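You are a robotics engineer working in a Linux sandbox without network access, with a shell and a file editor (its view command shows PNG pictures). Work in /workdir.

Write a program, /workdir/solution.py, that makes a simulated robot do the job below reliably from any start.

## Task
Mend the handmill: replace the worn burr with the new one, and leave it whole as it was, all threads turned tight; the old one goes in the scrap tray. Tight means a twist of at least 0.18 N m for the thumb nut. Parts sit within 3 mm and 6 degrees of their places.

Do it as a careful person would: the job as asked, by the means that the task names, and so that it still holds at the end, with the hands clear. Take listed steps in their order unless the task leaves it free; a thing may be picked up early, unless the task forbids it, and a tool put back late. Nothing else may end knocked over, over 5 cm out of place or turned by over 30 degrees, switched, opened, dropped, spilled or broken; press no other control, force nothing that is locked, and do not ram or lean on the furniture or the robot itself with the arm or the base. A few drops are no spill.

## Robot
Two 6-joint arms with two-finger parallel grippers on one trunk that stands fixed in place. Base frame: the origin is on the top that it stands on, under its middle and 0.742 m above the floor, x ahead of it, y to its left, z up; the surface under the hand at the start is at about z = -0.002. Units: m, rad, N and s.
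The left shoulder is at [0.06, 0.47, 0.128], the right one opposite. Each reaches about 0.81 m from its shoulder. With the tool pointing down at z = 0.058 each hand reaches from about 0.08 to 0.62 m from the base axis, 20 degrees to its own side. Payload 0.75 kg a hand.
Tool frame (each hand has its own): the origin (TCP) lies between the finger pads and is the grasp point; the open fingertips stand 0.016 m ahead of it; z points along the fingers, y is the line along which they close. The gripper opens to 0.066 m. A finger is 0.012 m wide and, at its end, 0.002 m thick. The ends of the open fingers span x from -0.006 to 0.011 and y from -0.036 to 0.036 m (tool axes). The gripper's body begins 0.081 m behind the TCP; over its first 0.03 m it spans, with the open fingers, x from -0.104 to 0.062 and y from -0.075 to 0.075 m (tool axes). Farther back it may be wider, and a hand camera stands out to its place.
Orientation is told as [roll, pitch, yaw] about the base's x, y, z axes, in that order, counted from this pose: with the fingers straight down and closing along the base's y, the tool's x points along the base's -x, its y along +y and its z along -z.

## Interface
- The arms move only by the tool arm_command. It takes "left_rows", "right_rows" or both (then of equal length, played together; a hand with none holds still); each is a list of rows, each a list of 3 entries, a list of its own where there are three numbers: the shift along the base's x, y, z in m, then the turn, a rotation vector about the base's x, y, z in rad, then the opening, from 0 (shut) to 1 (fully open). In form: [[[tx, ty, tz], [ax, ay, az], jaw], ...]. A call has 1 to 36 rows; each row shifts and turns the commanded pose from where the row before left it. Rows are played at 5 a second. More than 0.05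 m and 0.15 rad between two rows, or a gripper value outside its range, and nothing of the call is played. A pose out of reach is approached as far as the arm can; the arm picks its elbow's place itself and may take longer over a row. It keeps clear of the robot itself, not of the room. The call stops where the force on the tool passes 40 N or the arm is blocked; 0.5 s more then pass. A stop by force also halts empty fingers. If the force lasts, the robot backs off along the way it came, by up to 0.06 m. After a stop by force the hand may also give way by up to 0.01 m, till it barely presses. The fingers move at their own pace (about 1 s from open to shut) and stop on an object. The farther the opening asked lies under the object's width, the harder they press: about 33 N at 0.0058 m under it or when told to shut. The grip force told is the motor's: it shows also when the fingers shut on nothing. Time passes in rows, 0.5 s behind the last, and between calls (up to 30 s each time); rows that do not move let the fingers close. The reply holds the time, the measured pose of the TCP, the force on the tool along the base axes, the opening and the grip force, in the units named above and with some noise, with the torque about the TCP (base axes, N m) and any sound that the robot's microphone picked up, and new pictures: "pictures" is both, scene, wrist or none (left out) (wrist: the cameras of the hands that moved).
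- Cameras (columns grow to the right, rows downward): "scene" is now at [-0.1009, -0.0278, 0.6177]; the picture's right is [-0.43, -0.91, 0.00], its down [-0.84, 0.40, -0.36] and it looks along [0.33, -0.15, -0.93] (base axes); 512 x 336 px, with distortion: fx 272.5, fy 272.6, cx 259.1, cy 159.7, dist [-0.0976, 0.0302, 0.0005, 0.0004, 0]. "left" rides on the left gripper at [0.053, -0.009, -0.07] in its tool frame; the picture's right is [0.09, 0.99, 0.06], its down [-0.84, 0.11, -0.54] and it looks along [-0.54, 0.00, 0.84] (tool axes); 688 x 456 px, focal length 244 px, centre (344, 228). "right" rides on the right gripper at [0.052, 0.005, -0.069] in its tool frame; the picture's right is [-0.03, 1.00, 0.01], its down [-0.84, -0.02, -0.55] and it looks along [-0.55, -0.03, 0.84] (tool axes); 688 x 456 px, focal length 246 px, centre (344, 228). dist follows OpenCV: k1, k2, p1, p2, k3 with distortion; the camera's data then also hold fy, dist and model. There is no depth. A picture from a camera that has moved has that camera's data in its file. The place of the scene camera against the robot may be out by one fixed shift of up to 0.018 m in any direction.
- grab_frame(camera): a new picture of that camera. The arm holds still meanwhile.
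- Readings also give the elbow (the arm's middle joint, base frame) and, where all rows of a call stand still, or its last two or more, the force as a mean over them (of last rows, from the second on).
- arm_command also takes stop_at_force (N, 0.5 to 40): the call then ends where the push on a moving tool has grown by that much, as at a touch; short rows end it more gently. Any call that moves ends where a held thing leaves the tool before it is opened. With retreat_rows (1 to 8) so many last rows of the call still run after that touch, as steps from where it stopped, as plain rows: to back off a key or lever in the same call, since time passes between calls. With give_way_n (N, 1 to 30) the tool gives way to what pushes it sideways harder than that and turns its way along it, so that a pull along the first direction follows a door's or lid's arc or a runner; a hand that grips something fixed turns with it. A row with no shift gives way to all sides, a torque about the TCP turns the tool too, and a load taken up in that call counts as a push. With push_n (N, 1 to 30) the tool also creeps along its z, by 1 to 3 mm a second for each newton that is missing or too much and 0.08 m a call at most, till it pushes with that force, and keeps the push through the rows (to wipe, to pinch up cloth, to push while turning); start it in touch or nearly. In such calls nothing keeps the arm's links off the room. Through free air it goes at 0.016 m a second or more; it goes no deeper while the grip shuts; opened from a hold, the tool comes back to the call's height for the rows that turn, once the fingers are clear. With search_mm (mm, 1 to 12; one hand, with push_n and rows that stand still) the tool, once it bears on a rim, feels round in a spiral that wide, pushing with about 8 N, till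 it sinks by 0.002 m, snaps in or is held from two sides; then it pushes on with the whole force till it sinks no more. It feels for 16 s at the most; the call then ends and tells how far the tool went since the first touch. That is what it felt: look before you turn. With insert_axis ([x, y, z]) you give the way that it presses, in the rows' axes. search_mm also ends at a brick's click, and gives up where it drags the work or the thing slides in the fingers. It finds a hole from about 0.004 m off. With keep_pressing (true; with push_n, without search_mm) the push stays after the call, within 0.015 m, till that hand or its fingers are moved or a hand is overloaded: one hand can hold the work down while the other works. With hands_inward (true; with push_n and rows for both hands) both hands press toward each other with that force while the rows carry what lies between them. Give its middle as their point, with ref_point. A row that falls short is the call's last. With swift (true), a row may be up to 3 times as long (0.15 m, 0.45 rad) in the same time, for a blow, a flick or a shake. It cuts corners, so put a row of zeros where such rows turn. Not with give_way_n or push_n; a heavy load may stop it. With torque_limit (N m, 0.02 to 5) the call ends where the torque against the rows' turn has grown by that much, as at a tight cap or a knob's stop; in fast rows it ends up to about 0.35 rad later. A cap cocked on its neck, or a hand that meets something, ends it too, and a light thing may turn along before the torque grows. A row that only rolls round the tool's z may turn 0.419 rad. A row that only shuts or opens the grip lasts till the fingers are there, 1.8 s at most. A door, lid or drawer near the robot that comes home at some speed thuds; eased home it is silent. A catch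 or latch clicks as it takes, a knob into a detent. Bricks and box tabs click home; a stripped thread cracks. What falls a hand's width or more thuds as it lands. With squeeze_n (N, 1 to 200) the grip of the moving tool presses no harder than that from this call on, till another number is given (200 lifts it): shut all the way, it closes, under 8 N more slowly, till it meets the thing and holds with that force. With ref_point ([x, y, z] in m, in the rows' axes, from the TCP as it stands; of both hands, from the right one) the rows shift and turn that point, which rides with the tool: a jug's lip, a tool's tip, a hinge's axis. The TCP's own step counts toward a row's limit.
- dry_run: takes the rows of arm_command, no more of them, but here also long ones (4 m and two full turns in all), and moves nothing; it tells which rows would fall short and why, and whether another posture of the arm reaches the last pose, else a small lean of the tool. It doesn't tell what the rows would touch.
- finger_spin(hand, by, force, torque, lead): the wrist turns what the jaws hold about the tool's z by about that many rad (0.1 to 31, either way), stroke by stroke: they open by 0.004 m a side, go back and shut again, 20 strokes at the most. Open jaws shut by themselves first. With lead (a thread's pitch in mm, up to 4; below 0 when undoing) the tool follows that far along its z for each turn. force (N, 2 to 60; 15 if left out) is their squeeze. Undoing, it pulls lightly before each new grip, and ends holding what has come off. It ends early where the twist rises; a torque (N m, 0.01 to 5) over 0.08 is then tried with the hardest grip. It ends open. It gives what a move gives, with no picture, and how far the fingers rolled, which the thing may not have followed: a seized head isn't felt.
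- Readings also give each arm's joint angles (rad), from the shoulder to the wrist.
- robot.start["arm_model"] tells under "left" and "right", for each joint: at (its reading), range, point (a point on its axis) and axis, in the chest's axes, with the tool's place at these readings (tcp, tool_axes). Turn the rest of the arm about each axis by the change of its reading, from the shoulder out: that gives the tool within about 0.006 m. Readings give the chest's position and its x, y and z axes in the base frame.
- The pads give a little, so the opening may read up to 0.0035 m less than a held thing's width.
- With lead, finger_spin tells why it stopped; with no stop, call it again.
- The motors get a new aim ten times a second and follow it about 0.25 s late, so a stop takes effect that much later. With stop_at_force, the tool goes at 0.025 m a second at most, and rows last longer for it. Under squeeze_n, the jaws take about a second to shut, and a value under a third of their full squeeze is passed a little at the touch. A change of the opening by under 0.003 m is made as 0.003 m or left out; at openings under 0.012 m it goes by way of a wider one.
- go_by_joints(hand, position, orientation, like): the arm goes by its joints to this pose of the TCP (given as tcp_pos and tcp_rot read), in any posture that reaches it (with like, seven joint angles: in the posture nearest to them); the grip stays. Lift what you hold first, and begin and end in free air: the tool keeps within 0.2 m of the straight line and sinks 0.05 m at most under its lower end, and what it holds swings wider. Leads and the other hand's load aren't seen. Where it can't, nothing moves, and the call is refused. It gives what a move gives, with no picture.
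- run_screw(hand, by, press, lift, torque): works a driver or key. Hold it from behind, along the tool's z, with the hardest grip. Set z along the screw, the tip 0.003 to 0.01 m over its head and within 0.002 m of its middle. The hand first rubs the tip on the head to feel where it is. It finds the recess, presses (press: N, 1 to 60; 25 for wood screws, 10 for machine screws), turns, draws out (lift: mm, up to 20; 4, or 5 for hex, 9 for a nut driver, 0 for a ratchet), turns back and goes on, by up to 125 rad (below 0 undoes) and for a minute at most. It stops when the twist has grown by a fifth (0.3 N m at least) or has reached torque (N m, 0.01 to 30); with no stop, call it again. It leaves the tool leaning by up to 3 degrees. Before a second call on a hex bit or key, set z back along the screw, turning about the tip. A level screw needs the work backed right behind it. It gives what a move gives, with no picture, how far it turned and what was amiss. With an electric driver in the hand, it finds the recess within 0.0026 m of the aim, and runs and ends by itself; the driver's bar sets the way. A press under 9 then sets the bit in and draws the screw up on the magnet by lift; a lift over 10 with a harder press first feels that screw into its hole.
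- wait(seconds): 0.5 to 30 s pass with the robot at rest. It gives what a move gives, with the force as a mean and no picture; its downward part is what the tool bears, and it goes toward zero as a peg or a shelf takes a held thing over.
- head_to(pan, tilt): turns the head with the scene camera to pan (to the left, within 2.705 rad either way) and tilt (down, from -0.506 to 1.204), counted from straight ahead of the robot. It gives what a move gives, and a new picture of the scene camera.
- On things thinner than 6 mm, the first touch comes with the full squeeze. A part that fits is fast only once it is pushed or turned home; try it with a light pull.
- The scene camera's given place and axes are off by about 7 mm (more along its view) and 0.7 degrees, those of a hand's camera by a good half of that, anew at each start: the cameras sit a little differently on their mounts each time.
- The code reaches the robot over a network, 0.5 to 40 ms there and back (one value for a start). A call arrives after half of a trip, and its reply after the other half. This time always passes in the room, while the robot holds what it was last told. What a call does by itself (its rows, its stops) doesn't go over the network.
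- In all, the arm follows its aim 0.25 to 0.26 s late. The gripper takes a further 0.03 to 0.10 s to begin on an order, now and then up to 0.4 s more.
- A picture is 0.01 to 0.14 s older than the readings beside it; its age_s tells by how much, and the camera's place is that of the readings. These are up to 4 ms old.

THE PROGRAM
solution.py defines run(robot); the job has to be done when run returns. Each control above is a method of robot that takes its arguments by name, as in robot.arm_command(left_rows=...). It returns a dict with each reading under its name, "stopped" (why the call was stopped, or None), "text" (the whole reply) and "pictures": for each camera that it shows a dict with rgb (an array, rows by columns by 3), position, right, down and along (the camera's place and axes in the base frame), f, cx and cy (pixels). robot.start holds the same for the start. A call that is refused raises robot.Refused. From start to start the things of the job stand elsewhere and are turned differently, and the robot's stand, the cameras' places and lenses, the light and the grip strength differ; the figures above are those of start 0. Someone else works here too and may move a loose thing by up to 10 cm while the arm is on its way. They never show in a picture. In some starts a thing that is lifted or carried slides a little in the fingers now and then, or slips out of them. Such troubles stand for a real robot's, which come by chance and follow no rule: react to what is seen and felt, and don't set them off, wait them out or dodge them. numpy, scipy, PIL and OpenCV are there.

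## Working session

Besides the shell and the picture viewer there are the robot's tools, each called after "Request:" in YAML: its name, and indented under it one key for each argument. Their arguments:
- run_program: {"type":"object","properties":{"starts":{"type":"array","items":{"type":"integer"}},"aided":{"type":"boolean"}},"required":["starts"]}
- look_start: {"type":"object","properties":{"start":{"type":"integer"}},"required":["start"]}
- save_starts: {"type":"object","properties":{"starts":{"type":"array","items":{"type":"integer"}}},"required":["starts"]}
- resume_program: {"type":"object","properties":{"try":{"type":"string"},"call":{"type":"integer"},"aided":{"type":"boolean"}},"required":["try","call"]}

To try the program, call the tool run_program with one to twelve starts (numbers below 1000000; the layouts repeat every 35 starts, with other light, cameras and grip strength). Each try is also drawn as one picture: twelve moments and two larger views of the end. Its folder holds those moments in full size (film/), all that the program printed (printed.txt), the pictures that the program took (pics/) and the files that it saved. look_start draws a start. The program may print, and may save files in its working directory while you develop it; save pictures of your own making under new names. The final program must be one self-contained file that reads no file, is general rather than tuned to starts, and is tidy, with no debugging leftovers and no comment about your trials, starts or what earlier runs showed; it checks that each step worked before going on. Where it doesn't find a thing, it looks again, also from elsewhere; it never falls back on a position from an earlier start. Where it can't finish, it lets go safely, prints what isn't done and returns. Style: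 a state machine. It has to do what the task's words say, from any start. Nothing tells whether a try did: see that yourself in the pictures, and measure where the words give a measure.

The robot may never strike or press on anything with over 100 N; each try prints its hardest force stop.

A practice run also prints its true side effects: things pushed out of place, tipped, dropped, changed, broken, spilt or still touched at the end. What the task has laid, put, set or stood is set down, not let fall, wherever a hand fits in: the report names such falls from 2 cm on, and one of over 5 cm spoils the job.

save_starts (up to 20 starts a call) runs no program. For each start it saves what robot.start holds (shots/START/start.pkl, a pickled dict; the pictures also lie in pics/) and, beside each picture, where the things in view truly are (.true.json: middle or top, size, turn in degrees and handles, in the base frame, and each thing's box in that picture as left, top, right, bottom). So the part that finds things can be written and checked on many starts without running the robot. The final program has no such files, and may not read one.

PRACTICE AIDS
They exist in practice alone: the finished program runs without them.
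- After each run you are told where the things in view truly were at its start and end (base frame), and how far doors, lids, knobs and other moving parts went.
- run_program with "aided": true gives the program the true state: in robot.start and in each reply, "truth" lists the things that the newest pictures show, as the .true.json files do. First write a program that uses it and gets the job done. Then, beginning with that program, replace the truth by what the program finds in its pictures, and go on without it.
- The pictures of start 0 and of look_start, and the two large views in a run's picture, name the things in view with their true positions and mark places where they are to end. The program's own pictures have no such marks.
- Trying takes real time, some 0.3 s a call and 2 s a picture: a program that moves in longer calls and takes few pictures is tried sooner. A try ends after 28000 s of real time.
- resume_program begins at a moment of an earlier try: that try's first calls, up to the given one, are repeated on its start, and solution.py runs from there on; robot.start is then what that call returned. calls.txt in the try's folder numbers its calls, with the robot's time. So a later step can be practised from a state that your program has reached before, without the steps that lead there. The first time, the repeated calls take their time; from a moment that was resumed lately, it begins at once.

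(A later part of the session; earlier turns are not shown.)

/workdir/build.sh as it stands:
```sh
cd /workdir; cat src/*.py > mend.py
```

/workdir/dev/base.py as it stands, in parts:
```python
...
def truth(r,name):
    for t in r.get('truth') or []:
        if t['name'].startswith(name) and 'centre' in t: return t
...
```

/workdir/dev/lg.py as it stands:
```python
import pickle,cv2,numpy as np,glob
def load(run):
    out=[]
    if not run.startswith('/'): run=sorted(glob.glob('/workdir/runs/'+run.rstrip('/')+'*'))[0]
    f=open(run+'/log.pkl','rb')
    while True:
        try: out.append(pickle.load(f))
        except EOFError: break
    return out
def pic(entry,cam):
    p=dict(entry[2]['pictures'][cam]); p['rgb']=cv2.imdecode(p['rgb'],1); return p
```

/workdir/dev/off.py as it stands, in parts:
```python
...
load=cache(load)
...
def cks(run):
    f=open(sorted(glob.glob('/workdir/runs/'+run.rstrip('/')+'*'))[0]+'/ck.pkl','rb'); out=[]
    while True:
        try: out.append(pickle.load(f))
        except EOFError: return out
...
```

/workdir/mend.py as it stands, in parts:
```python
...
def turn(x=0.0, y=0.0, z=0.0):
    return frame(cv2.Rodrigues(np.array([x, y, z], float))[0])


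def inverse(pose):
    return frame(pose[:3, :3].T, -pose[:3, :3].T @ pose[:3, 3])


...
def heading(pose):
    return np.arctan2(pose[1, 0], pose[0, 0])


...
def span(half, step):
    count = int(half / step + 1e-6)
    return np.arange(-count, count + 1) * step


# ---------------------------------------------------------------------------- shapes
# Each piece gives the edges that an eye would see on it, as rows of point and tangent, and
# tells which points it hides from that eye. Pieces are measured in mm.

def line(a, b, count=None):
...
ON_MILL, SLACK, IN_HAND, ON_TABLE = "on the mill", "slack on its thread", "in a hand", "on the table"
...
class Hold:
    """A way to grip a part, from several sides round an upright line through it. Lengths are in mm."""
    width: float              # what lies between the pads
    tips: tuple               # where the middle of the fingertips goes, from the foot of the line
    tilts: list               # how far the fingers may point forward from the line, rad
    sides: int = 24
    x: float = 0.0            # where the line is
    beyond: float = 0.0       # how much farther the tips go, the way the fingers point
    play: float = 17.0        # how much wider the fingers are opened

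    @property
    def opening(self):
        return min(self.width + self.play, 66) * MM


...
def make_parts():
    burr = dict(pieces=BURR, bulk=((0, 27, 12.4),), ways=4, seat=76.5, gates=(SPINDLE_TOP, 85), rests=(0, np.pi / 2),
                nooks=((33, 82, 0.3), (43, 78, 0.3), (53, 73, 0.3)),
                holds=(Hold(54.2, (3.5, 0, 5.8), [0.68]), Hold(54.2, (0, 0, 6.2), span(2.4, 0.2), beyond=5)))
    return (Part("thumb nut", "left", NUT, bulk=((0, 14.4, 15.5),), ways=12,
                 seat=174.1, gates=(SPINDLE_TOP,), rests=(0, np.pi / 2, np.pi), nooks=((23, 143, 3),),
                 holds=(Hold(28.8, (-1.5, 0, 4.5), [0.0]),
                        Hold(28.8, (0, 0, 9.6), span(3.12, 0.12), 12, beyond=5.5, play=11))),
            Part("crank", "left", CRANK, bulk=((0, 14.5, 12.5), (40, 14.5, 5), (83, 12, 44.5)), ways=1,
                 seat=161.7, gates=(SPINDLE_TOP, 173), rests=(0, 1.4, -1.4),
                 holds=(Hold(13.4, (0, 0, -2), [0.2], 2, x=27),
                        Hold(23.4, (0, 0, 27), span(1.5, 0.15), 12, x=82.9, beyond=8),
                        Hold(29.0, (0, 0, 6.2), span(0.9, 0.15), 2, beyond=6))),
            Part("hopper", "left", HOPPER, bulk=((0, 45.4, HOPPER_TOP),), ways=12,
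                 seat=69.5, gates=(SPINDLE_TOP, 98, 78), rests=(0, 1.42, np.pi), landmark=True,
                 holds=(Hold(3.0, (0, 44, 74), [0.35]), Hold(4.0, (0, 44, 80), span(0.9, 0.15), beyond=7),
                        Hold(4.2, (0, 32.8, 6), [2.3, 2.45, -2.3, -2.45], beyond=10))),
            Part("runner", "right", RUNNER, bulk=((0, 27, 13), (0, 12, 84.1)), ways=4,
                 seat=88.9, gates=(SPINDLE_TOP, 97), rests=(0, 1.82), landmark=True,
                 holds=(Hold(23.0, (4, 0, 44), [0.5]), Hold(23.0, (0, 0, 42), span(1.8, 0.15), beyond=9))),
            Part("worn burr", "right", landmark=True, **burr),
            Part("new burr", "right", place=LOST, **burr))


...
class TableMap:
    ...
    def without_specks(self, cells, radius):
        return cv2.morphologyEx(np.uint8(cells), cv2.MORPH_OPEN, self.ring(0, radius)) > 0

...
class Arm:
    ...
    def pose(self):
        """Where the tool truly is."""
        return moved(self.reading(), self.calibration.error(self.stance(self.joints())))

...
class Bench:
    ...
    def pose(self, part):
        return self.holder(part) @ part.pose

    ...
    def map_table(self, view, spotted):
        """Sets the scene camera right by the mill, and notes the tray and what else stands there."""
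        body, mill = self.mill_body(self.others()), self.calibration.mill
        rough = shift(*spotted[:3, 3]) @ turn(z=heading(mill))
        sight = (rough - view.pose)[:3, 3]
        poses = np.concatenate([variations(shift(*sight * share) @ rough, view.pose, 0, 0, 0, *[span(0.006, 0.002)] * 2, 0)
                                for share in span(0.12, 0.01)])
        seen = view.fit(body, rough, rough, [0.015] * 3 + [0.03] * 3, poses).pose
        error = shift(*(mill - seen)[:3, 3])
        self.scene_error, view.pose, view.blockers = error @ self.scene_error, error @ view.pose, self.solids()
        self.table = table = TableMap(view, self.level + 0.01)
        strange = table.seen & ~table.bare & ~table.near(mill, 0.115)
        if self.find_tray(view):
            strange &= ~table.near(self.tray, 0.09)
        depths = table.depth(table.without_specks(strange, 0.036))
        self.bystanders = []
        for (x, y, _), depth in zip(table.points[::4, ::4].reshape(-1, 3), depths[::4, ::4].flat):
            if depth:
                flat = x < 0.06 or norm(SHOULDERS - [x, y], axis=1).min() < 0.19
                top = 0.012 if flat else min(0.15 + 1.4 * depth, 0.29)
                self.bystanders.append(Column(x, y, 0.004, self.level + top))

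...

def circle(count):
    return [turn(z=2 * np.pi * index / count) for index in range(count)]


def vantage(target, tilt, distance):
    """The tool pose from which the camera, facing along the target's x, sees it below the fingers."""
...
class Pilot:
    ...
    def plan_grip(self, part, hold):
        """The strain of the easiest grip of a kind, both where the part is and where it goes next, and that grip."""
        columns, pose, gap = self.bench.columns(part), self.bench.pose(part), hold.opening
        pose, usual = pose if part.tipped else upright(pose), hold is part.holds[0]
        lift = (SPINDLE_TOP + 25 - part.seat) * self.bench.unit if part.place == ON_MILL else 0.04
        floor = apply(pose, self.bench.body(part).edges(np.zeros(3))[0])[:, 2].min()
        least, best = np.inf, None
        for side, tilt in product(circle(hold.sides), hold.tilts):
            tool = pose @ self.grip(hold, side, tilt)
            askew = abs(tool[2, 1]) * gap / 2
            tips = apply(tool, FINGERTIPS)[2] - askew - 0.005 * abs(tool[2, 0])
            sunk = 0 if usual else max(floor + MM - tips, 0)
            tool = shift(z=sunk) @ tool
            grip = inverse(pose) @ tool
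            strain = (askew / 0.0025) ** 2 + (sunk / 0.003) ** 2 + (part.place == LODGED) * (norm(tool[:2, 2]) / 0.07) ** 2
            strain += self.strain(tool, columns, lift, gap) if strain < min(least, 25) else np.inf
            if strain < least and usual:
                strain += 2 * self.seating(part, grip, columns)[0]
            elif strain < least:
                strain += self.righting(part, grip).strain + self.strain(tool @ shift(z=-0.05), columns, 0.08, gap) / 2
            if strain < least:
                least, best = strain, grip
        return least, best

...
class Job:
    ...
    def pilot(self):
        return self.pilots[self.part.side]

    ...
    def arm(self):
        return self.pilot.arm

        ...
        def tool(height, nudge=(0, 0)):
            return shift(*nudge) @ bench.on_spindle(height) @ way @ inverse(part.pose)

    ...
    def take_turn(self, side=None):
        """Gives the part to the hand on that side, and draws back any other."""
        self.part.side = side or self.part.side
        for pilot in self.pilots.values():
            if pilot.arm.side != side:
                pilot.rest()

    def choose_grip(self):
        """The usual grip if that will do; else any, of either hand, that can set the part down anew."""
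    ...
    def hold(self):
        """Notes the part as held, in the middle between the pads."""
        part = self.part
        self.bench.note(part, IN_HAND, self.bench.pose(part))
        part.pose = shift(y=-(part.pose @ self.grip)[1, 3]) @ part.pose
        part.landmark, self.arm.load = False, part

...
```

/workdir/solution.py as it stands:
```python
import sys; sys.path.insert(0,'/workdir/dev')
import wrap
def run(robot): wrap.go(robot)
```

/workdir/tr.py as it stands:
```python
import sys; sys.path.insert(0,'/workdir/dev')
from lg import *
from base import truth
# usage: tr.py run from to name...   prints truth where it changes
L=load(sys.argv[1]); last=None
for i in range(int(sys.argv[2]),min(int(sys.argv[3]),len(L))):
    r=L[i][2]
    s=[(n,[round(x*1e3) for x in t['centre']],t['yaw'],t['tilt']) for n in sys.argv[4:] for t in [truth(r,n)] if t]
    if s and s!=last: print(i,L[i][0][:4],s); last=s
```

View /workdir/pics/a.png

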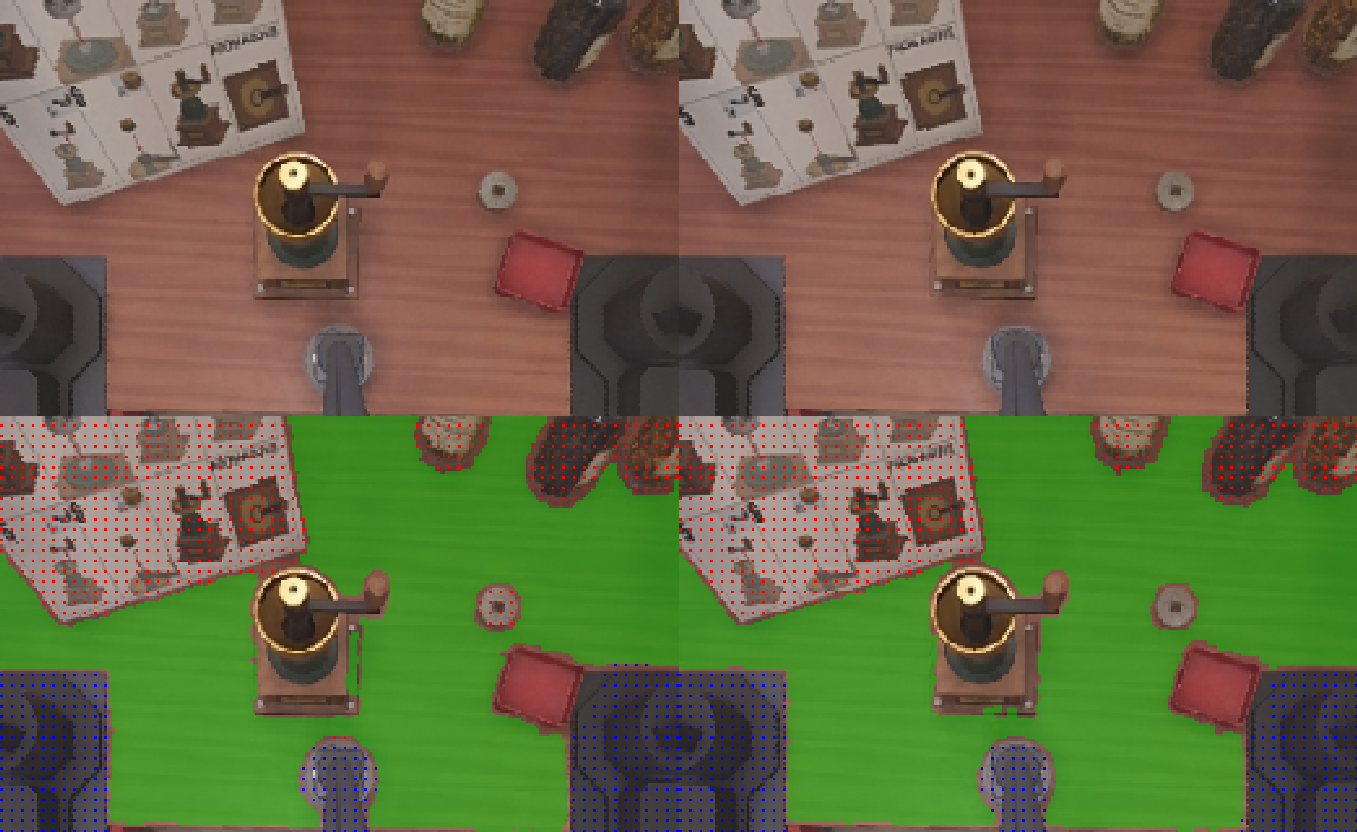

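```bash
cd /workdir && python3 - <<'E'
import sys; sys.path.insert(0,'/workdir'); from ed import *
sub('e',"table.without_specks(strange, 0.036)","table.without_specks(strange, 41 * self.unit)")
E
sh build.sh
for r in 104 101; do grep -E "hopper" runs/040_start$r/trace.txt | grep -v slide | sed -E 's/ +/ /g' | cut -c1-170; python3 tr.py 040_start$r 0 600 brass | awk '{print $1,$7,$8}' | tr '\n' ';' | cut -c1-900; done
```

```text
203 APPROACH hopper clock 520.8 cpu 141 wall 461
208 hopper on the mill q0.90 d [ 0.4 -1.2 0. 0.1 -0. 0.1] [0. 0.1 0.1] r[0.1 0. 0. ] ERR [ 0. -0. 0.3] yaw 0 tilt 0/0
208 TAKE hopper clock 530.8 cpu 143 wall 468
211 hopper on the mill q0.90 d [-0.9 -0.4 0. 0. -0.1 -0.1] [0.1 0.1 0. ] r[ 0.1 -0. 0. ] ERR [ 0.1 -0. 0.2] yaw 1 tilt 0/0
213 LIFT hopper clock 537.0 cpu 144 wall 472
217 hopper in a hand q0.92 d [-18.4 -48. -18.4 2.9 0.7 -1.5] [ 31.9 -43.7 90.9] r[ 172.3 -16.3 -147. ] ERR [-0.3 -0.1 0.2] yaw 4 tilt 3/3
217 PARK hopper clock 544.6 cpu 144 wall 479
222 hopper in a hand q0.92 d [-8. -1.3 -1.1 0.2 -0.7 -0.3] [ 32.1 -43. 91.1] r[ 172.6 -16.6 -146.9] ERR [-1.4 -0.9 0.6] yaw 4 tilt 1/1
232 RELEASE hopper clock 569.3 cpu 146 wall 499
235 CHECK hopper clock 573.2 cpu 146 wall 501
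236 hopper on the table q0.92 d [ 3.6 6.8 0. -1.2 2.2 0.6] [136.1 280.3 -2.8] r[ 0.3 -0.1 160.2] ERR [-1.7 -1.2 0.2] yaw 4 tilt 0/0
236 CHOOSE hopper clock 573.2 cpu 146 wall 501
392 APPROACH hopper clock 827.6 cpu 163 wall 685
397 hopper on the table q0.92 d [ 3.3 1.1 -0. -0.5 -0. 0.6] [135.6 280.2 -2.3] r[ 0.1 -0.2 160.2] ERR [-1.4 -1.4 -0.4] yaw 4 tilt 0/0
397 TAKE hopper clock 841.4 cpu 166 wall 694
400 hopper on the table q0.91 d [-1.6 1.1 0. -0.2 -0.1 0. ] [135.4 280.1 -2.2] r[ 0.2 -0.3 160.2] ERR [-1.5 -1.5 -0.3] yaw 4 tilt 0/0
402 LIFT hopper clock 846.7 cpu 166 wall 698
405 hopper in a hand q0.30 d [0. 0. 0. 0. 0. 0.] [ 31.5 -46.4 88.9] r[-179.6 -20.1 -180. ] ERR [-4.7 4.7 5.2] yaw 12 tilt 1/6
405 hopper in a hand q0.93 d [-91.8 45.6 -45.1 1.1 -10.1 -4.7] [ 37.3 -37.2 91.7] r[-174.7 -19.5 -177.1] ERR [-1.5 -1.3 0.3] yaw 10 tilt 6/6
405 MOUNT hopper clock 849.8 cpu 167 wall 702
412 hopper in a hand q0.91 d [-0.8 -9.9 -0.2 0.8 0. -0.6] [ 37.5 -36.4 92.1] r[-174.1 -19.5 -177.1] ERR [-0.6 0.6 -0.4] yaw 10 tilt 0/1
417 hopper in a hand q0.91 d [-1.1 -3.4 0.2 0.3 -0.1 -0.1] [ 37.4 -36.1 92.2] r[-173.9 -19.4 -177.1] ERR [-0.5 -0.1 0.2] yaw 9 tilt 1/1
425 hopper in a hand q0.91 d [-0.4 -1.7 -0.4 0.2 -0. -0.1] [ 37.4 -35.9 92.2] r[-173.9 -19.4 -177.1] ERR [ 0.3 -0.5 -0.5] yaw 9 tilt 0/0
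428 RELEASE hopper clock 885.5 cpu 170 wall 732
431 CHECK hopper clock 889.5 cpu 170 wall 734
432 hopper on the mill q0.91 d [ 6.2 0.5 -0. -0.5 0.7 0.3] [ 0.2 -0.8 0.3] r[-0. -0.1 -0.2] ERR [-0.8 -0.1 0.4] yaw 10 tilt 0/0
432 CHOOSE hopper clock 889.5 cpu 170 wall 735
0 -91.0, 0)];213 -95.0, 0)];214 -97.0, 3)];215 -96.0, 3)];216 -96.0, 3)];218 -96.0, 3)];219 -96.0, 3)];220 156.0, 1)];221 155.0, 1)];223 155.0, 0)];224 155.0, 0)];225 155.0, 0)];226 155.0, 0)];227 155.0, 1)];228 156.0, 0)];229 155.0, 1)];230 156.0, 2)];231 156.0, 3)];232 156.0, 2)];234 156.0, 0)];402 148.0, 0)];403 148.0, 6)];404 148.0, 6)];406 148.0, 7)];407 -100.0, 1)];408 -100.0, 1)];409 -100.0, 1)];410 -100.0, 1)];411 -100.0, 1)];413 -100.0, 0)];414 -100.0, 0)];415 -100.0, 0)];416 -100.0, 1)];418 -100.0, 0)];419 -100.0, 1)];420 -100.0, 1)];421 -100.0, 0)];422 -100.0, 0)];423 -100.0, 0)];424 -100.0, 0)];426 -100.0, 0)];427 -100.0, 0)];428 -100.0, 1)];430 -101.0, 0)];
151 APPROACH hopper clock 331.9 cpu 54 wall 323
156 hopper on the mill q0.80 d [ 0.7 -0.9 0. 0. 0.1 0. ] [-0.1 -0. 0. ] r[0. 0. 0.] ERR [-0. -0.9 -0.4] yaw -0 tilt 0/0
156 TAKE hopper clock 342.8 cpu 56 wall 331
159 hopper on the mill q0.79 d [ 1.6 0.7 -0. -0. -0. -0.1] [-0.1 -0. -0.1] r[-0. 0.1 -0. ] ERR [-0. -1. -0.5] yaw -0 tilt 0/0
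161 LIFT hopper clock 348.9 cpu 57 wall 335
165 hopper in a hand q0.87 d [-27.9 -34. -11.1 1.8 -0.7 -0.9] [ 27.8 -40.6 83.3] r[ 171.7 -16.1 -147.8] ERR [-0.6 -0.3 0.3] yaw 1 tilt 2/2
165 PARK hopper clock 356.0 cpu 57 wall 343
170 hopper in a hand q0.87 d [ 0.6 -2.2 0.1 0.1 0. -0.2] [ 27.9 -40.5 83.5] r[ 171.8 -16.1 -147.8] ERR [ 0. -0.4 1.3] yaw 2 tilt 0/0
177 RELEASE hopper clock 374.2 cpu 58 wall 358
180 CHECK hopper clock 378.2 cpu 58 wall 361
181 hopper on the table q0.87 d [ 9.1 2.8 -0. -1.7 1.4 0.4] [120. 262.3 -10. ] r[ 0.1 -0.1 -99.9] ERR [ 0.2 -0.3 1.6] yaw 2 tilt 0/0
181 CHOOSE hopper clock 378.2 cpu 59 wall 362
322 APPROACH hopper clock 615.9 cpu 79 wall 539
326 hopper on the table q0.84 d [ 0.2 0.3 0. 0.2 -0. 0.9] [120.2 262.3 -9.1] r[ 0. -0.1 -99.9] ERR [ 0.2 -0.2 1.3] yaw 2 tilt 0/0
326 TAKE hopper clock 623.3 cpu 81 wall 544
329 hopper on the table q0.81 d [ 0.7 -1.8 0. 0.1 -0.2 0.4] [120.3 262.1 -8.7] r[ 0.1 -0. -99.9] ERR [ 0.2 -0.4 1.7] yaw 2 tilt 0/0
331 LIFT hopper clock 628.7 cpu 81 wall 547
334 hopper in a hand q0.89 d [ -3.6 -32.8 -44. 1. 3.9 -1.5] [ 32.2 -39.2 82.8] r[ 171.1 -17.4 -145.5] ERR [0.1 0.2 0.7] yaw 8 tilt 2/2
334 MOUNT hopper clock 631.8 cpu 81 wall 550
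339 hopper in a hand q0.89 d [ 5.7 -12.9 -2.8 0.9 0.6 -0.4] [ 32.5 -38. 83.1] r[ 171.7 -17.8 -145.3] ERR [-0.2 -0.3 -0. ] yaw 7 tilt 1/1
347 hopper in a hand q0.78 d [ 8. -13.6 -3.1 1. 0.9 -0.6] [ 32.9 -36.8 83.4] r[ 172.4 -18.3 -145.1] ERR [-0.4 -0.8 -0.2] yaw 8 tilt 1/1
357 hopper in a hand q0.80 d [ 5.4 -11.7 -2.5 0.8 0.6 -0.5] [ 33.2 -35.7 83.8] r[ 173. -18.6 -144.9] ERR [-0. 0.4 0.3] yaw 8 tilt 1/0
362 RELEASE hopper clock 667.0 cpu 83 wall 580
365 CHECK hopper clock 671.0 cpu 83 wall 582
366 hopper on the mill q0.79 d [ 6.4 -3.3 -0. 0.3 -0.3 -0.4] [0. 0.4 0.1] r[-0. 0.1 -0.3] ERR [-0.6 -1.1 -0.4] yaw 8 tilt 0/0
366 CHOOSE hopper clock 671.0 cpu 84 wall 583
0 -95.0, 0)];134 -95.0, 0)];161 -97.0, 0)];162 -97.0, 2)];163 -97.0, 2)];164 -97.0, 2)];167 -97.0, 2)];168 -101.0, 1)];169 -103.0, 0)];171 -102.0, 0)];172 -102.0, 0)];173 -102.0, 0)];174 -102.0, 0)];175 -102.0, 0)];176 -102.0, 1)];179 -102.0, 0)];331 -109.0, 1)];332 -109.0, 2)];333 -110.0, 2)];335 -109.0, 3)];336 -103.0, 1)];337 -103.0, 1)];338 -102.0, 1)];340 -103.0, 0)];341 -103.0, 0)];342 -103.0, 0)];343 -103.0, 0)];344 -103.0, 0)];345 -103.0, 0)];346 -103.0, 1)];348 -102.0, 0)];349 -102.0, 0)];350 -103.0, 0)];351 -103.0, 0)];352 -103.0, 0)];353 -103.0, 0)];354 -103.0, 1)];355 -103.0, 0)];356 -103.0, 0)];357 -103.0, 0)];358 -103.0, 0)];359 -103.0, 0)];360 -103.0, 0)];361 -103.0, 0)];362 -103.0, 0)];
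```

```bash
cd /workdir/dev && export OMP_NUM_THREADS=1; cat > /tmp/q8.py <<'E'
import sys,re,os; sys.path.insert(0,'/workdir/dev')
from off import *
out=[]
for d in sorted(glob.glob('/workdir/runs/0[34][01]*')):
    run=d.split('/')[-1]+'/'
    for n,name,job,first in cks(run):
        if name=='lift' and job.part.name=='hopper':
            L=load(run); b=job.bench; tool=job.arm.pose(); c=b.pose(job.part); v=tool[:3,1]*np.sign(tool[:3,1]@(tool[:3,3]-c[:3,3]))
            a=np.degrees(np.arctan2(v[1],v[0])); t=[truth(L[k][2],'brass') for k in(n-1,n,n+2)]
            if all(t): out.append([round((a-x['yaw']+5)%90-5) for x in t]+[t[2]['tilt']])
    load.cache_clear(); cks.cache_clear()
print(sorted(out))
E
python3 /tmp/q8.py
```

```text
[[1, 3, 3, 1], [1, 6, 7, 1], [4, 12, 12, 6], [14, 15, 15, 1], [15, 15, 14, 1], [15, 15, 14, 1], [15, 15, 15, 1], [15, 15, 15, 1], [15, 15, 15, 1], [15, 15, 15, 1], [15, 15, 15, 1], [15, 15, 15, 1], [15, 15, 16, 2], [15, 16, 14, 2], [15, 16, 15, 1], [15, 16, 15, 1], [15, 16, 15, 1], [15, 16, 15, 2], [15, 16, 16, 2], [16, 15, 14, 1], [16, 15, 14, 1], [16, 16, 15, 1], [16, 16, 15, 1], [16, 16, 16, 1], [16, 16, 16, 1], [16, 16, 16, 1], [16, 16, 16, 1], [16, 17, 16, 2], [17, 16, 16, 1], [19, 18, 18, 1], [30, 32, 32, 2], [30, 33, 34, 1], [31, 31, 32, 2], [31, 33, 34, 1], [31, 34, 35, 2], [31, 35, 36, 3], [32, 39, 40, 2], [35, 44, 45, 1], [59, 61, 60, 1]]
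```

```bash
cd /workdir && python3 - <<'E'
import sys; sys.path.insert(0,'/workdir'); from ed import *
sub('e','''def circle(count):
    return [turn(z=2 * np.pi * index / count) for index in range(count)]


''','')
sub('a','''    return np.arange(-count, count + 1) * step

''','''    return np.arange(-count, count + 1) * step


def circle(count):
    return tuple(turn(z=2 * np.pi * index / count) for index in range(count))

''')
sub('b',"    sides: int = 24\n","    sides: tuple = circle(24)\n")
sub('b',"span(3.12, 0.12), 12,","span(3.12, 0.12), circle(12),")
sub('b',"[0.2], 2, x=27)","[0.2], circle(2), x=27)")
sub('b',"span(1.5, 0.15), 12,","span(1.5, 0.15), circle(12),")
sub('b',"span(0.9, 0.15), 2, beyond","span(0.9, 0.15), circle(2), beyond")
sub('b',"holds=(Hold(3.0, (0, 44, 74), [0.35]), Hold(4.0,","holds=(Hold(3.0, (0, 44, 74), [0.35], circle(24)[1::2]),\n                        Hold(4.0,")
sub('e',"product(circle(hold.sides), hold.tilts)","product(hold.sides, hold.tilts)")
E
sh build.sh; cat dev/t_plan.py; ls -la /tmp/m.pkl; cat dev/t_map.py
```

```text
"""kinematic dry run of the planner on all layouts"""
import sys,pickle,time,os; sys.path.insert(0,'/workdir/dev'); sys.path.insert(0,'/workdir')
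from mend import *; from dims import D; from crop import tile
np.set_printoptions(precision=2,suppress=True,linewidth=190)
class Fake:
    class Refused(Exception): pass
    def __init__(s,st): s.start=st; s.r=dict(st); s.ch={h:Chain(st,h) for h in('left','right')}; s.rows=0
    def head_to(s,**k): return s.r
    def arm_command(s,**k):
        for h in s.ch:
            for d,w,j in k.get(h+'_rows',[]):
                assert norm(d)<.05 and norm(w)<.15,(d,w); s.rows+=1
                T=moved(frame(Rotation.from_euler('xyz',s.r[h+'_tcp_rot']).as_matrix()@DOWN,s.r[h+'_tcp_pos']),np.r_[w,d]); q=np.array(s.r[h+'_joint angles']); q[Chain.JOINTS]=s.ch[h].solve(T,q[Chain.JOINTS])
                s.r.update({h+'_tcp_pos':T[:3,3],h+'_tcp_rot':Rotation.from_matrix(T[:3,:3]@DOWN).as_euler('xyz'),h+'_joint angles':q,h+'_finger_gap':max(j*.066,.02),'stopped':None,'text':''})
        return s.r
M=pickle.load(open('/tmp/m.pkl','rb')); ims=[]
for s in eval(sys.argv[1]):
    st=pickle.load(open(f'/workdir/shots/{s}/start.pkl','rb')); job=Job(Fake(st)); b=job.bench; T=D[s]; z=T['leaflet']['foot_top_z'][0]; t=time.time()
    b.calibration.start_at(shift(*T['brass hopper']['centre'][:2],z)@turn(z=np.radians(T['brass hopper']['yaw']))); b.calibration.unit=(T['brass hopper']['foot_top_z'][1]-z)/153.7
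    v=b.scene(); b.map_table(v,M[s]); b.note(b.new,ON_TABLE,shift(*T['new burr']['centre'][:2],z)@turn(z=np.radians(T['new burr']['yaw']))); o=[]; what='survey'
    try:
        for side in('left','right'):
            job.take_turn(); pilot=job.pilots[side]
            for what in (0, 0.3, 0.25), (0.6, 0.25, 0.21), (-0.6, 0.25, 0.21), (0, 0.7, 0.2), (0, 0.05, 0.2): pilot.face_mill(*what)
        what='overview'; pilot.face_table(*b.new.pose[:2,3])
        for part,goal in job.moves:
            job.part,job.goal=part,goal; what=part.name,goal; job.take_turn(part.side); pilot=job.pilot; arm=pilot.arm; job.grip=pilot.plan_grip(part); arm.open(part.hold.opening)
            if part is b.new:
                m=TableMap(v,z); im=cv2.resize(v.colours(m.points)[...,::-1].astype(np.uint8),None,fx=1,fy=1)
                for x,y,r,top in b.columns(): cv2.circle(im,(int((y+.52)/.004),int((x+.08)/.004)),int(r/.004),(255,0,0) if top<.1 else (0,0,255))
                cv2.imwrite(f'/tmp/plan{s}.png',im[::-1,::-1])
            if part is b.nut and goal!=ON_MILL: job.grip,a=job.stroke(True); o.append(f'stroke {a:.1f}')
            pilot.travel(job.at_grip(job.hover())); arm.settle(job.at_grip()); s0=(arm.joints()[3:]*10).astype(int); job.hold()
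            arm.glide(shift(z=(203-job.height())*b.unit if job.over_spindle() else .04)@arm.pose())
            if goal==ON_TABLE: v.blockers=b.solids(); P=pilot.plan_parking(part,TableMap(v,z))
            elif goal==IN_TRAY: pilot.face_table(*b.tray[:2,3]); P=pilot.easiest([shift(*b.tray[:2,3],z+.004)@w@inverse(part.pose) for w in circle(24)])@part.pose
            else: P=b.on_spindle(part.seat)@pilot.seating(part,inverse(part.pose),b.columns())[1]
            pilot.travel(shift(z=.03 if goal!=ON_MILL else (203-part.seat)*b.unit)@P@inverse(part.pose)); arm.settle(P@inverse(part.pose)); s1=(arm.joints()[3:]*10).astype(int)
            o.append(f'{part.name[:3]} {s0 if 'burr' in part.name else ''}{s1 if 'burr' in part.name else ''}'+(f'{P[:2,3]}' if goal==ON_TABLE else '')); b.note(part,goal,P); arm.open(part.hold.opening); arm.glide(shift(z=job.hover())@arm.pose())
    except Trouble as e: o.append(f'FAIL {what} {e}')
    print(s,*o,f'rows {job.bench.link.robot.rows} t{time.time()-t:.0f}',flush=True)
-rw-r--r-- 1 agent agent 5792 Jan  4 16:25 /tmp/m.pkl
import sys,pickle,time,os; sys.path.insert(0,'/workdir/dev'); sys.path.insert(0,'/workdir')
from mend import *; from dims import D; from crop import tile
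np.set_printoptions(precision=2,suppress=True,linewidth=170)
P=make_parts(); mill=Body(MILL_BASE+[(p,at+[0,0,x.seat]) for x in P[:5] for p,at in x.pieces]); ims=[]
M=pickle.load(open('/tmp/m.pkl','rb')) if os.path.exists('/tmp/m.pkl') else {}
for s in range(35):
    st=pickle.load(open(f'/workdir/shots/{s}/start.pkl','rb')); p=st['pictures']['scene']; v=View(p,camera_pose(p))
    if s not in M: M[s]=v.search(mill,np.array([.17,0.03,0]),(.07,.13),1)[0].pose
    v.blockers=[(mill,M[s])]; t=time.time(); m=TableMap(v,M[s][2,3]+.01); T=m.tray(); b=m.bare; tr=D[s].get('scrap tray')
    off=M[s][:2,3]-D[s]['brass hopper']['centre'][:2]
    print(s,None if T is None or not tr else ((T[:2,3]-off-tr['centre'][:2])*1e3,np.round(np.degrees(wrap(heading(T)-np.radians(tr['yaw']),np.pi)))),np.array(getattr(m,'dbg',0)),round(time.time()-t,1))
    im=v.colours(m.points)[...,::-1].astype(np.uint8).copy(); im[b]=im[b]*.5+[100,60,0]; ims.append(im[::-1,::-1].copy())
pickle.dump(M,open('/tmp/m.pkl','wb')); tile(ims,6)
```

```bash
cd /workdir && export OMP_NUM_THREADS=1 OPENBLAS_NUM_THREADS=1; python3 - <<'E'
import sys; sys.path.insert(0,'/workdir'); from ed import *
sub('dev/t_plan.py',"job.take_turn(part.side); pilot=job.pilot; arm=pilot.arm; job.grip=pilot.plan_grip(part);","job.take_turn(part.home); job.choose_grip(); pilot=job.pilot; arm=pilot.arm; o.append('ASTRAY'*part.astray);")
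sub('dev/t_plan.py',"""o.append(f'{part.name[:3]} {s0 if 'burr' in part.name else ''}{s1 if 'burr' in part.name else ''}'+(f'{P[:2,3]}' if goal==ON_TABLE else ''))""","""o.append(f'{part.name[:3]} {np.degrees(heading(inverse(b.calibration.mill)@P)):.0f}'*(goal==ON_MILL and part in(b.hopper,b.runner)))""")
sub('dev/t_plan.py',"print(s,*o,","print(s,*filter(None,o),")
E
cd dev; (python3 t_plan.py 'range(18)' > /tmp/p1.txt 2>&1 &) ; python3 t_plan.py 'range(18,35)' > /tmp/p2.txt 2>&1; sleep 20; cat /tmp/p1.txt /tmp/p2.txt
```

```text
0 stroke 5.6 run 0 hop 0 rows 1845 t20
1 stroke 4.3 run 0 hop 0 rows 1812 t18
2 stroke 3.6 run 0 hop 0 rows 1623 t18
3 stroke 5.6 run -0 hop -0 rows 1811 t20
4 stroke 5.6 run 0 hop 0 rows 1825 t20
5 stroke 5.6 run 0 hop 0 rows 1745 t19
6 stroke 5.6 run -0 hop -0 rows 1811 t19
7 stroke 5.6 run 0 hop 0 rows 1790 t25
8 stroke 5.6 run -0 hop -0 rows 1948 t18
9 stroke 5.6 run 0 hop 0 rows 1820 t19
10 stroke 5.6 run -0 hop -0 rows 1872 t18
11 stroke 5.6 run 0 hop 0 rows 1764 t20
12 stroke 5.6 run 0 hop 0 rows 1872 t22
13 stroke 5.6 run -0 hop -0 rows 1778 t18
14 stroke 5.6 run 0 hop 0 rows 1855 t21
15 stroke 5.6 run -0 hop -0 rows 1864 t19
16 stroke 5.6 run -0 hop -0 rows 1733 t21
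17 stroke 5.6 run -0 hop -0 rows 1821 t16
18 stroke 5.6 run -0 hop -0 rows 1814 t21
19 stroke 3.8 run 0 hop 0 rows 1723 t17
20 stroke 5.6 run -0 hop -0 rows 1875 t22
21 stroke 5.6 run -0 hop -0 rows 1710 t18
22 stroke 5.6 run -0 hop -0 rows 1944 t22
23 stroke 5.6 run 0 hop 0 rows 1781 t23
24 stroke 5.6 run 0 hop 0 rows 1833 t18
25 stroke 5.6 run 0 hop 0 rows 1743 t18
26 stroke 5.6 run -0 hop -0 rows 1710 t18
27 stroke 5.6 run -0 hop -0 rows 1817 t18
28 stroke 3.7 run 0 hop 0 rows 1809 t20
29 stroke 5.6 run -0 hop -0 rows 1846 t27
30 stroke 5.6 run 0 hop 0 rows 1764 t22
31 stroke 5.6 run 0 hop 0 rows 1780 t16
32 stroke 5.6 run -0 hop -0 rows 1859 t20
33 stroke 5.6 run 0 hop 0 rows 1836 t16
34 stroke 5.6 run 0 hop 0 rows 1751 t15
```

```bash
cd /workdir && cp mend.py solution.py && rm -rf /tmp/src_041 && cp -r src /tmp/src_041 && python3 -m pyflakes solution.py 2>&1 | head; awk 'length>120' solution.py | wc -l
```

```text
python3.13: No module named pyflakes
4
```

Request:
run_program:
  starts: [700,701,702,703,704,705,706,707,708,709]

```text
start 700: the program ran to its end; ended at 993 s after 542 calls; force stops 0; side effects: none; picture: runs/041_start700/film.png
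truly, at the start (base frame, m): new burr middle [0.119, -0.178, 0.005], turned -20.0 degrees; runner with its shaft middle [0.205, 0.031, 0.129], turned -94.0 degrees; brass hopper middle [0.205, 0.031, 0.11], turned -94.0 degrees; crank middle [0.203, -0.01, 0.18], turned -94.0 degrees; thumb nut middle [0.205, 0.031, 0.181], turned -42.0 degrees; scrap tray top [0.039, -0.295, 0.002], turned -98.0 degrees; leaflet middle [0.471, 0.281, 0.127], turned -105.0 degrees; sealed herb jar middle [0.525, -0.231, 0.072], turned -132.0 degrees; sealed herb jar middle [0.537, -0.362, 0.072], turned -65.0 degrees; scrap tray middle [0.039, -0.295, 0.009], turned -98.0 degrees
truly, at the end (base frame, m): runner with its shaft middle [0.206, 0.032, 0.129], turned -93.0 degrees; brass hopper middle [0.205, 0.031, 0.11], turned -177.0 degrees; crank middle [0.202, -0.008, 0.182], turned -95.0 degrees; thumb nut middle [0.205, 0.031, 0.18], turned -51.0 degrees; worn burr middle [0.04, -0.294, 0.008], turned -165.0 degrees; scrap tray top [0.039, -0.295, 0.002], turned -98.0 degrees; leaflet middle [0.471, 0.281, 0.127], turned -105.0 degrees; scrap tray middle [0.039, -0.295, 0.009], turned -98.0 degrees; sealed herb jar middle [0.537, -0.362, 0.072], turned -65.0 degrees; sealed herb jar middle [0.525, -0.231, 0.072], turned -132.0 degrees; sealed herb jar middle [0.536, -0.525, 0.072], turned -113.0 degrees
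Trouble: the hopper is not where it was.
The thumb nut took a twist of 0.33 N m.
The handmill is mended.

start 701: the program ran to its end; ended at 1029 s after 595 calls; force stops 0; side effects: none; picture: runs/041_start701/film.png
truly, at the start (base frame, m): new burr middle [0.355, -0.324, 0.004], turned -52.0 degrees; runner with its shaft middle [0.149, 0.002, 0.125], turned -83.0 degrees; brass hopper middle [0.149, 0.002, 0.106], turned -83.0 degrees; crank middle [0.154, -0.036, 0.176], turned -83.0 degrees; thumb nut middle [0.149, 0.002, 0.174], turned -83.0 degrees; scrap tray top [0.248, -0.15, 0.001], turned 95.0 degrees; leaflet middle [0.347, 0.38, 0.124], turned -72.0 degrees; sealed herb jar middle [0.511, -0.353, 0.07], turned -41.0 degrees; scrap tray middle [0.248, -0.15, 0.008], turned 95.0 degrees; sealed herb jar middle [0.544, -0.169, 0.07], turned -96.0 degrees; sealed herb jar middle [0.562, -0.497, 0.07], turned -56.0 degrees
truly, at the end (base frame, m): runner with its shaft middle [0.149, 0.002, 0.125], turned -83.0 degrees; brass hopper middle [0.149, 0.001, 0.106], turned -84.0 degrees; crank middle [0.154, -0.037, 0.176], turned -84.0 degrees; thumb nut middle [0.149, 0.002, 0.174], turned -68.0 degrees; worn burr middle [0.251, -0.15, 0.007], turned -75.0 degrees; scrap tray top [0.248, -0.152, 0.001], turned 95.0 degrees; leaflet middle [0.347, 0.38, 0.124], turned -72.0 degrees; sealed herb jar middle [0.511, -0.353, 0.07], turned -41.0 degrees; scrap tray middle [0.248, -0.152, 0.008], turned 95.0 degrees
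Trouble: the crank is not on its seat.
The thumb nut took a twist of 0.34 N m.
The handmill is mended.

start 702: the program ran to its end; ended at 1015 s after 568 calls; force stops 0; side effects: none; picture: runs/041_start702/film.png
truly, at the start (base frame, m): new burr middle [0.135, -0.15, 0.003], turned -140.0 degrees; runner with its shaft middle [0.122, 0.082, 0.124], turned -91.0 degrees; brass hopper middle [0.122, 0.082, 0.105], turned -91.0 degrees; crank middle [0.121, 0.042, 0.174], turned -91.0 degrees; thumb nut middle [0.122, 0.082, 0.174], turned 164.0 degrees; scrap tray top [0.01, -0.249, 0.001], turned -86.0 degrees; sealed herb jar middle [0.473, -0.173, 0.069], turned -133.0 degrees; sealed herb jar middle [0.493, -0.297, 0.069], turned -86.0 degrees; leaflet middle [0.419, 0.331, 0.136], turned -102.0 degrees; sealed herb jar middle [0.467, -0.439, 0.069], turned -101.0 degrees; scrap tray middle [0.01, -0.249, 0.007], turned -86.0 degrees
truly, at the end (base frame, m): runner with its shaft middle [0.122, 0.081, 0.124], turned -91.0 degrees; brass hopper middle [0.123, 0.081, 0.105], turned -92.0 degrees; crank middle [0.121, 0.043, 0.175], turned -92.0 degrees; thumb nut middle [0.122, 0.082, 0.173], turned 4.0 degrees; worn burr middle [0.009, -0.245, 0.007], turned 135.0 degrees; scrap tray top [0.01, -0.249, 0.001], turned -86.0 degrees; leaflet middle [0.419, 0.331, 0.136], turned -102.0 degrees; sealed herb jar middle [0.467, -0.439, 0.069], turned -101.0 degrees; sealed herb jar middle [0.493, -0.297, 0.069], turned -86.0 degrees; scrap tray middle [0.01, -0.249, 0.007], turned -86.0 degrees; sealed herb jar middle [0.473, -0.173, 0.069], turned -133.0 degrees
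The thumb nut took a twist of 0.37 N m.
The handmill is mended.

start 703: the program ran to its end; ended at 1330 s after 594 calls; force stops 0; side effects: none; picture: runs/041_start703/film.png
truly, at the start (base frame, m): new burr middle [0.22, -0.175, 0.005], turned 123.0 degrees; runner with its shaft middle [0.172, 0.054, 0.125], turned -85.0 degrees; brass hopper middle [0.172, 0.054, 0.106], turned -85.0 degrees; crank middle [0.175, 0.016, 0.176], turned -85.0 degrees; thumb nut middle [0.172, 0.054, 0.174], turned -85.0 degrees; scrap tray top [0.063, -0.291, 0.002], turned -95.0 degrees; leaflet middle [0.351, 0.312, 0.14], turned -81.0 degrees; sealed herb jar middle [0.581, -0.134, 0.073], turned -47.0 degrees; sealed herb jar middle [0.581, -0.284, 0.073], turned -80.0 degrees; scrap tray middle [0.063, -0.291, 0.009], turned -95.0 degrees; sealed herb jar middle [0.577, -0.408, 0.073], turned -34.0 degrees
truly, at the end (base frame, m): runner with its shaft middle [0.172, 0.054, 0.125], turned -84.0 degrees; brass hopper middle [0.172, 0.053, 0.106], turned -86.0 degrees; crank middle [0.175, 0.016, 0.176], turned -86.0 degrees; thumb nut middle [0.172, 0.054, 0.174], turned -147.0 degrees; worn burr middle [0.063, -0.292, 0.008], turned -180.0 degrees; scrap tray top [0.063, -0.291, 0.002], turned -95.0 degrees; leaflet middle [0.351, 0.312, 0.14], turned -81.0 degrees; scrap tray middle [0.063, -0.291, 0.009], turned -95.0 degrees
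Trouble: the runner slipped out of the fingers.
Trouble: the runner is not where it was.
The thumb nut took a twist of 0.33 N m.
The handmill is mended.

start 704: the program ran to its end; ended at 1014 s after 568 calls; force stops 0; side effects: none; picture: runs/041_start704/film.png
truly, at the start (base frame, m): new burr middle [0.236, -0.143, 0.003], turned -72.0 degrees; runner with its shaft middle [0.15, -0.031, 0.132], turned -96.0 degrees; brass hopper middle [0.15, -0.031, 0.112], turned -96.0 degrees; crank middle [0.146, -0.073, 0.184], turned -96.0 degrees; thumb nut middle [0.15, -0.031, 0.185], turned -26.0 degrees; scrap tray top [0.243, -0.382, 0.001], turned 81.0 degrees; sealed herb jar middle [0.463, -0.329, 0.074], turned -103.0 degrees; sealed herb jar middle [0.466, -0.458, 0.074], turned -111.0 degrees; scrap tray middle [0.243, -0.382, 0.008], turned 81.0 degrees; leaflet middle [0.426, 0.259, 0.124], turned -94.0 degrees; sealed herb jar middle [0.437, -0.583, 0.074], turned -81.0 degrees
truly, at the end (base frame, m): runner with its shaft middle [0.151, -0.031, 0.132], turned -96.0 degrees; brass hopper middle [0.151, -0.032, 0.112], turned -96.0 degrees; crank middle [0.145, -0.072, 0.186], turned -98.0 degrees; thumb nut middle [0.15, -0.031, 0.184], turned -33.0 degrees; worn burr middle [0.239, -0.382, 0.007], turned -119.0 degrees; scrap tray top [0.243, -0.382, 0.001], turned 81.0 degrees; leaflet middle [0.426, 0.259, 0.124], turned -94.0 degrees; scrap tray middle [0.243, -0.382, 0.008], turned 81.0 degrees; sealed herb jar middle [0.463, -0.329, 0.074], turned -103.0 degrees; sealed herb jar middle [0.466, -0.458, 0.074], turned -111.0 degrees; sealed herb jar middle [0.437, -0.583, 0.074], turned -81.0 degrees
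The thumb nut took a twist of 0.32 N m.
The handmill is mended.

start 705: the program ran to its end; ended at 955 s after 547 calls; force stops 0; side effects: none; picture: runs/041_start705/film.png
truly, at the start (base frame, m): new burr middle [0.148, -0.167, 0.005], turned 56.0 degrees; runner with its shaft middle [0.2, 0.046, 0.127], turned -94.0 degrees; brass hopper middle [0.2, 0.046, 0.108], turned -94.0 degrees; crank middle [0.197, 0.007, 0.179], turned -94.0 degrees; thumb nut middle [0.2, 0.046, 0.176], turned -94.0 degrees; scrap tray top [0.076, -0.285, 0.003], turned -89.0 degrees; sealed herb jar middle [0.527, -0.231, 0.07], turned -117.0 degrees; leaflet middle [0.469, 0.243, 0.14], turned -77.0 degrees; sealed herb jar middle [0.51, -0.351, 0.07], turned -49.0 degrees; scrap tray middle [0.076, -0.285, 0.01], turned -89.0 degrees; sealed herb jar middle [0.508, -0.472, 0.07], turned -106.0 degrees
truly, at the end (base frame, m): runner with its shaft middle [0.199, 0.046, 0.127], turned -94.0 degrees; brass hopper middle [0.2, 0.045, 0.108], turned -94.0 degrees; crank middle [0.196, 0.007, 0.178], turned -95.0 degrees; thumb nut middle [0.2, 0.046, 0.176], turned 81.0 degrees; worn burr middle [0.076, -0.286, 0.009], turned 46.0 degrees; scrap tray top [0.076, -0.285, 0.003], turned -89.0 degrees; leaflet middle [0.469, 0.243, 0.14], turned -77.0 degrees; scrap tray middle [0.076, -0.285, 0.01], turned -89.0 degrees; sealed herb jar middle [0.51, -0.351, 0.07], turned -49.0 degrees; sealed herb jar middle [0.508, -0.472, 0.07], turned -106.0 degrees; sealed herb jar middle [0.527, -0.231, 0.07], turned -117.0 degrees
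The thumb nut took a twist of 0.33 N m.
The handmill is mended.

start 706: the program ran to its end; ended at 1050 s after 564 calls; force stops 0; side effects: none; picture: runs/041_start706/film.png
truly, at the start (base frame, m): new burr middle [0.164, -0.35, -0.001], turned 33.0 degrees; runner with its shaft middle [0.138, 0.082, 0.123], turned -86.0 degrees; brass hopper middle [0.138, 0.082, 0.104], turned -86.0 degrees; crank middle [0.141, 0.041, 0.173], turned -86.0 degrees; thumb nut middle [0.138, 0.082, 0.175], turned 106.0 degrees; scrap tray top [0.226, -0.162, -0.004], turned 126.0 degrees; leaflet middle [0.337, 0.392, 0.128], turned -90.0 degrees; scrap tray middle [0.226, -0.162, 0.003], turned 126.0 degrees; sealed herb jar middle [0.521, -0.115, 0.068], turned -54.0 degrees; sealed herb jar middle [0.51, -0.259, 0.068], turned -79.0 degrees
truly, at the end (base frame, m): runner with its shaft middle [0.138, 0.082, 0.123], turned -174.0 degrees; brass hopper middle [0.139, 0.081, 0.104], turned -127.0 degrees; crank middle [0.141, 0.042, 0.175], turned -85.0 degrees; thumb nut middle [0.138, 0.082, 0.173], turned -46.0 degrees; worn burr middle [0.226, -0.164, 0.003], turned 16.0 degrees; scrap tray top [0.226, -0.162, -0.004], turned 126.0 degrees; leaflet middle [0.337, 0.392, 0.128], turned -90.0 degrees; scrap tray middle [0.226, -0.162, 0.003], turned 126.0 degrees; sealed herb jar middle [0.532, -0.391, 0.068], turned -70.0 degrees; sealed herb jar middle [0.51, -0.259, 0.068], turned -79.0 degrees
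Trouble: the runner slipped out of the fingers.
Trouble: the hopper is not where it was.
The thumb nut took a twist of 0.32 N m.
The handmill is mended.

start 707: the program ran to its end; ended at 1071 s after 572 calls; force stops 0; side effects: none; picture: runs/041_start707/film.png
truly, at the start (base frame, m): new burr middle [0.176, -0.15, -0.002], turned 157.0 degrees; runner with its shaft middle [0.199, 0.039, 0.122], turned -95.0 degrees; brass hopper middle [0.199, 0.039, 0.102], turned -95.0 degrees; crank middle [0.196, -0.001, 0.172], turned -95.0 degrees; thumb nut middle [0.199, 0.039, 0.173], turned -23.0 degrees; scrap tray top [0.122, -0.304, -0.004], turned 169.0 degrees; leaflet middle [0.462, 0.359, 0.13], turned -105.0 degrees; sealed herb jar middle [0.519, -0.224, 0.063], turned -68.0 degrees; scrap tray middle [0.122, -0.304, 0.003], turned 169.0 degrees; sealed herb jar middle [0.545, -0.363, 0.063], turned -90.0 degrees
truly, at the end (base frame, m): runner with its shaft middle [0.199, 0.04, 0.122], turned -94.0 degrees; brass hopper middle [0.2, 0.038, 0.102], turned -96.0 degrees; crank middle [0.196, 0.001, 0.174], turned -95.0 degrees; thumb nut middle [0.199, 0.039, 0.172], turned 52.0 degrees; worn burr middle [0.123, -0.298, 0.002], turned 17.0 degrees; scrap tray top [0.121, -0.298, -0.004], turned 170.0 degrees; leaflet middle [0.462, 0.359, 0.13], turned -105.0 degrees; scrap tray middle [0.121, -0.298, 0.003], turned 170.0 degrees; sealed herb jar middle [0.545, -0.363, 0.063], turned -90.0 degrees
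Trouble: the crank is not where it was.
Trouble: the crank slipped out of the fingers.
The thumb nut took a twist of 0.33 N m.
The handmill is mended.

start 708: the program ran to its end; ended at 930 s after 519 calls; force stops 0; side effects: none; picture: runs/041_start708/film.png
truly, at the start (base frame, m): new burr middle [0.268, -0.23, 0.0], turned 1.0 degrees; runner with its shaft middle [0.159, 0.011, 0.129], turned -86.0 degrees; brass hopper middle [0.159, 0.011, 0.109], turned -86.0 degrees; crank middle [0.161, -0.03, 0.184], turned -86.0 degrees; thumb nut middle [0.159, 0.011, 0.181], turned -86.0 degrees; scrap tray top [0.098, -0.28, -0.002], turned -19.0 degrees; leaflet middle [0.362, 0.355, 0.133], turned -72.0 degrees; sealed herb jar middle [0.563, -0.332, 0.067], turned -81.0 degrees; sealed herb jar middle [0.516, -0.177, 0.067], turned -77.0 degrees; scrap tray middle [0.098, -0.28, 0.005], turned -19.0 degrees; sealed herb jar middle [0.566, -0.471, 0.067], turned -100.0 degrees
truly, at the end (base frame, m): runner with its shaft middle [0.159, 0.01, 0.129], turned -86.0 degrees; brass hopper middle [0.159, 0.009, 0.109], turned -87.0 degrees; crank middle [0.161, -0.031, 0.183], turned -87.0 degrees; thumb nut middle [0.159, 0.011, 0.181], turned 63.0 degrees; worn burr middle [0.098, -0.28, 0.004], turned 46.0 degrees; scrap tray top [0.098, -0.28, -0.002], turned -19.0 degrees; leaflet middle [0.362, 0.355, 0.133], turned -72.0 degrees; scrap tray middle [0.098, -0.28, 0.005], turned -19.0 degrees
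The thumb nut took a twist of 0.32 N m.
The handmill is mended.

start 709: the program ran to its end; ended at 1017 s after 588 calls; force stops 0; side effects: none; picture: runs/041_start709/film.png
truly, at the start (base frame, m): new burr middle [0.041, -0.261, 0.003], turned 120.0 degrees; runner with its shaft middle [0.187, 0.062, 0.125], turned -87.0 degrees; brass hopper middle [0.187, 0.062, 0.106], turned -87.0 degrees; crank middle [0.189, 0.022, 0.176], turned -87.0 degrees; thumb nut middle [0.187, 0.062, 0.176], turned -128.0 degrees; scrap tray top [0.205, -0.163, 0.0], turned 175.0 degrees; scrap tray middle [0.205, -0.163, 0.007], turned 175.0 degrees; leaflet middle [0.482, 0.288, 0.121], turned -91.0 degrees; sealed herb jar middle [0.545, -0.15, 0.069], turned -97.0 degrees; sealed herb jar middle [0.547, -0.289, 0.069], turned -78.0 degrees
truly, at the end (base frame, m): runner with its shaft middle [0.187, 0.062, 0.125], turned -83.0 degrees; brass hopper middle [0.186, 0.062, 0.106], turned -89.0 degrees; crank middle [0.191, 0.023, 0.177], turned -85.0 degrees; thumb nut middle [0.187, 0.062, 0.175], turned -173.0 degrees; worn burr middle [0.204, -0.163, 0.007], turned 104.0 degrees; scrap tray top [0.205, -0.163, 0.0], turned 175.0 degrees; leaflet middle [0.482, 0.288, 0.121], turned -91.0 degrees; scrap tray middle [0.205, -0.163, 0.007], turned 175.0 degrees; sealed herb jar middle [0.548, -0.447, 0.069], turned -18.0 degrees; sealed herb jar middle [0.547, -0.289, 0.069], turned -78.0 degrees
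The thumb nut took a twist of 0.34 N m.
The thumb nut took a twist of 0.32 N m.
The handmill is mended.
```

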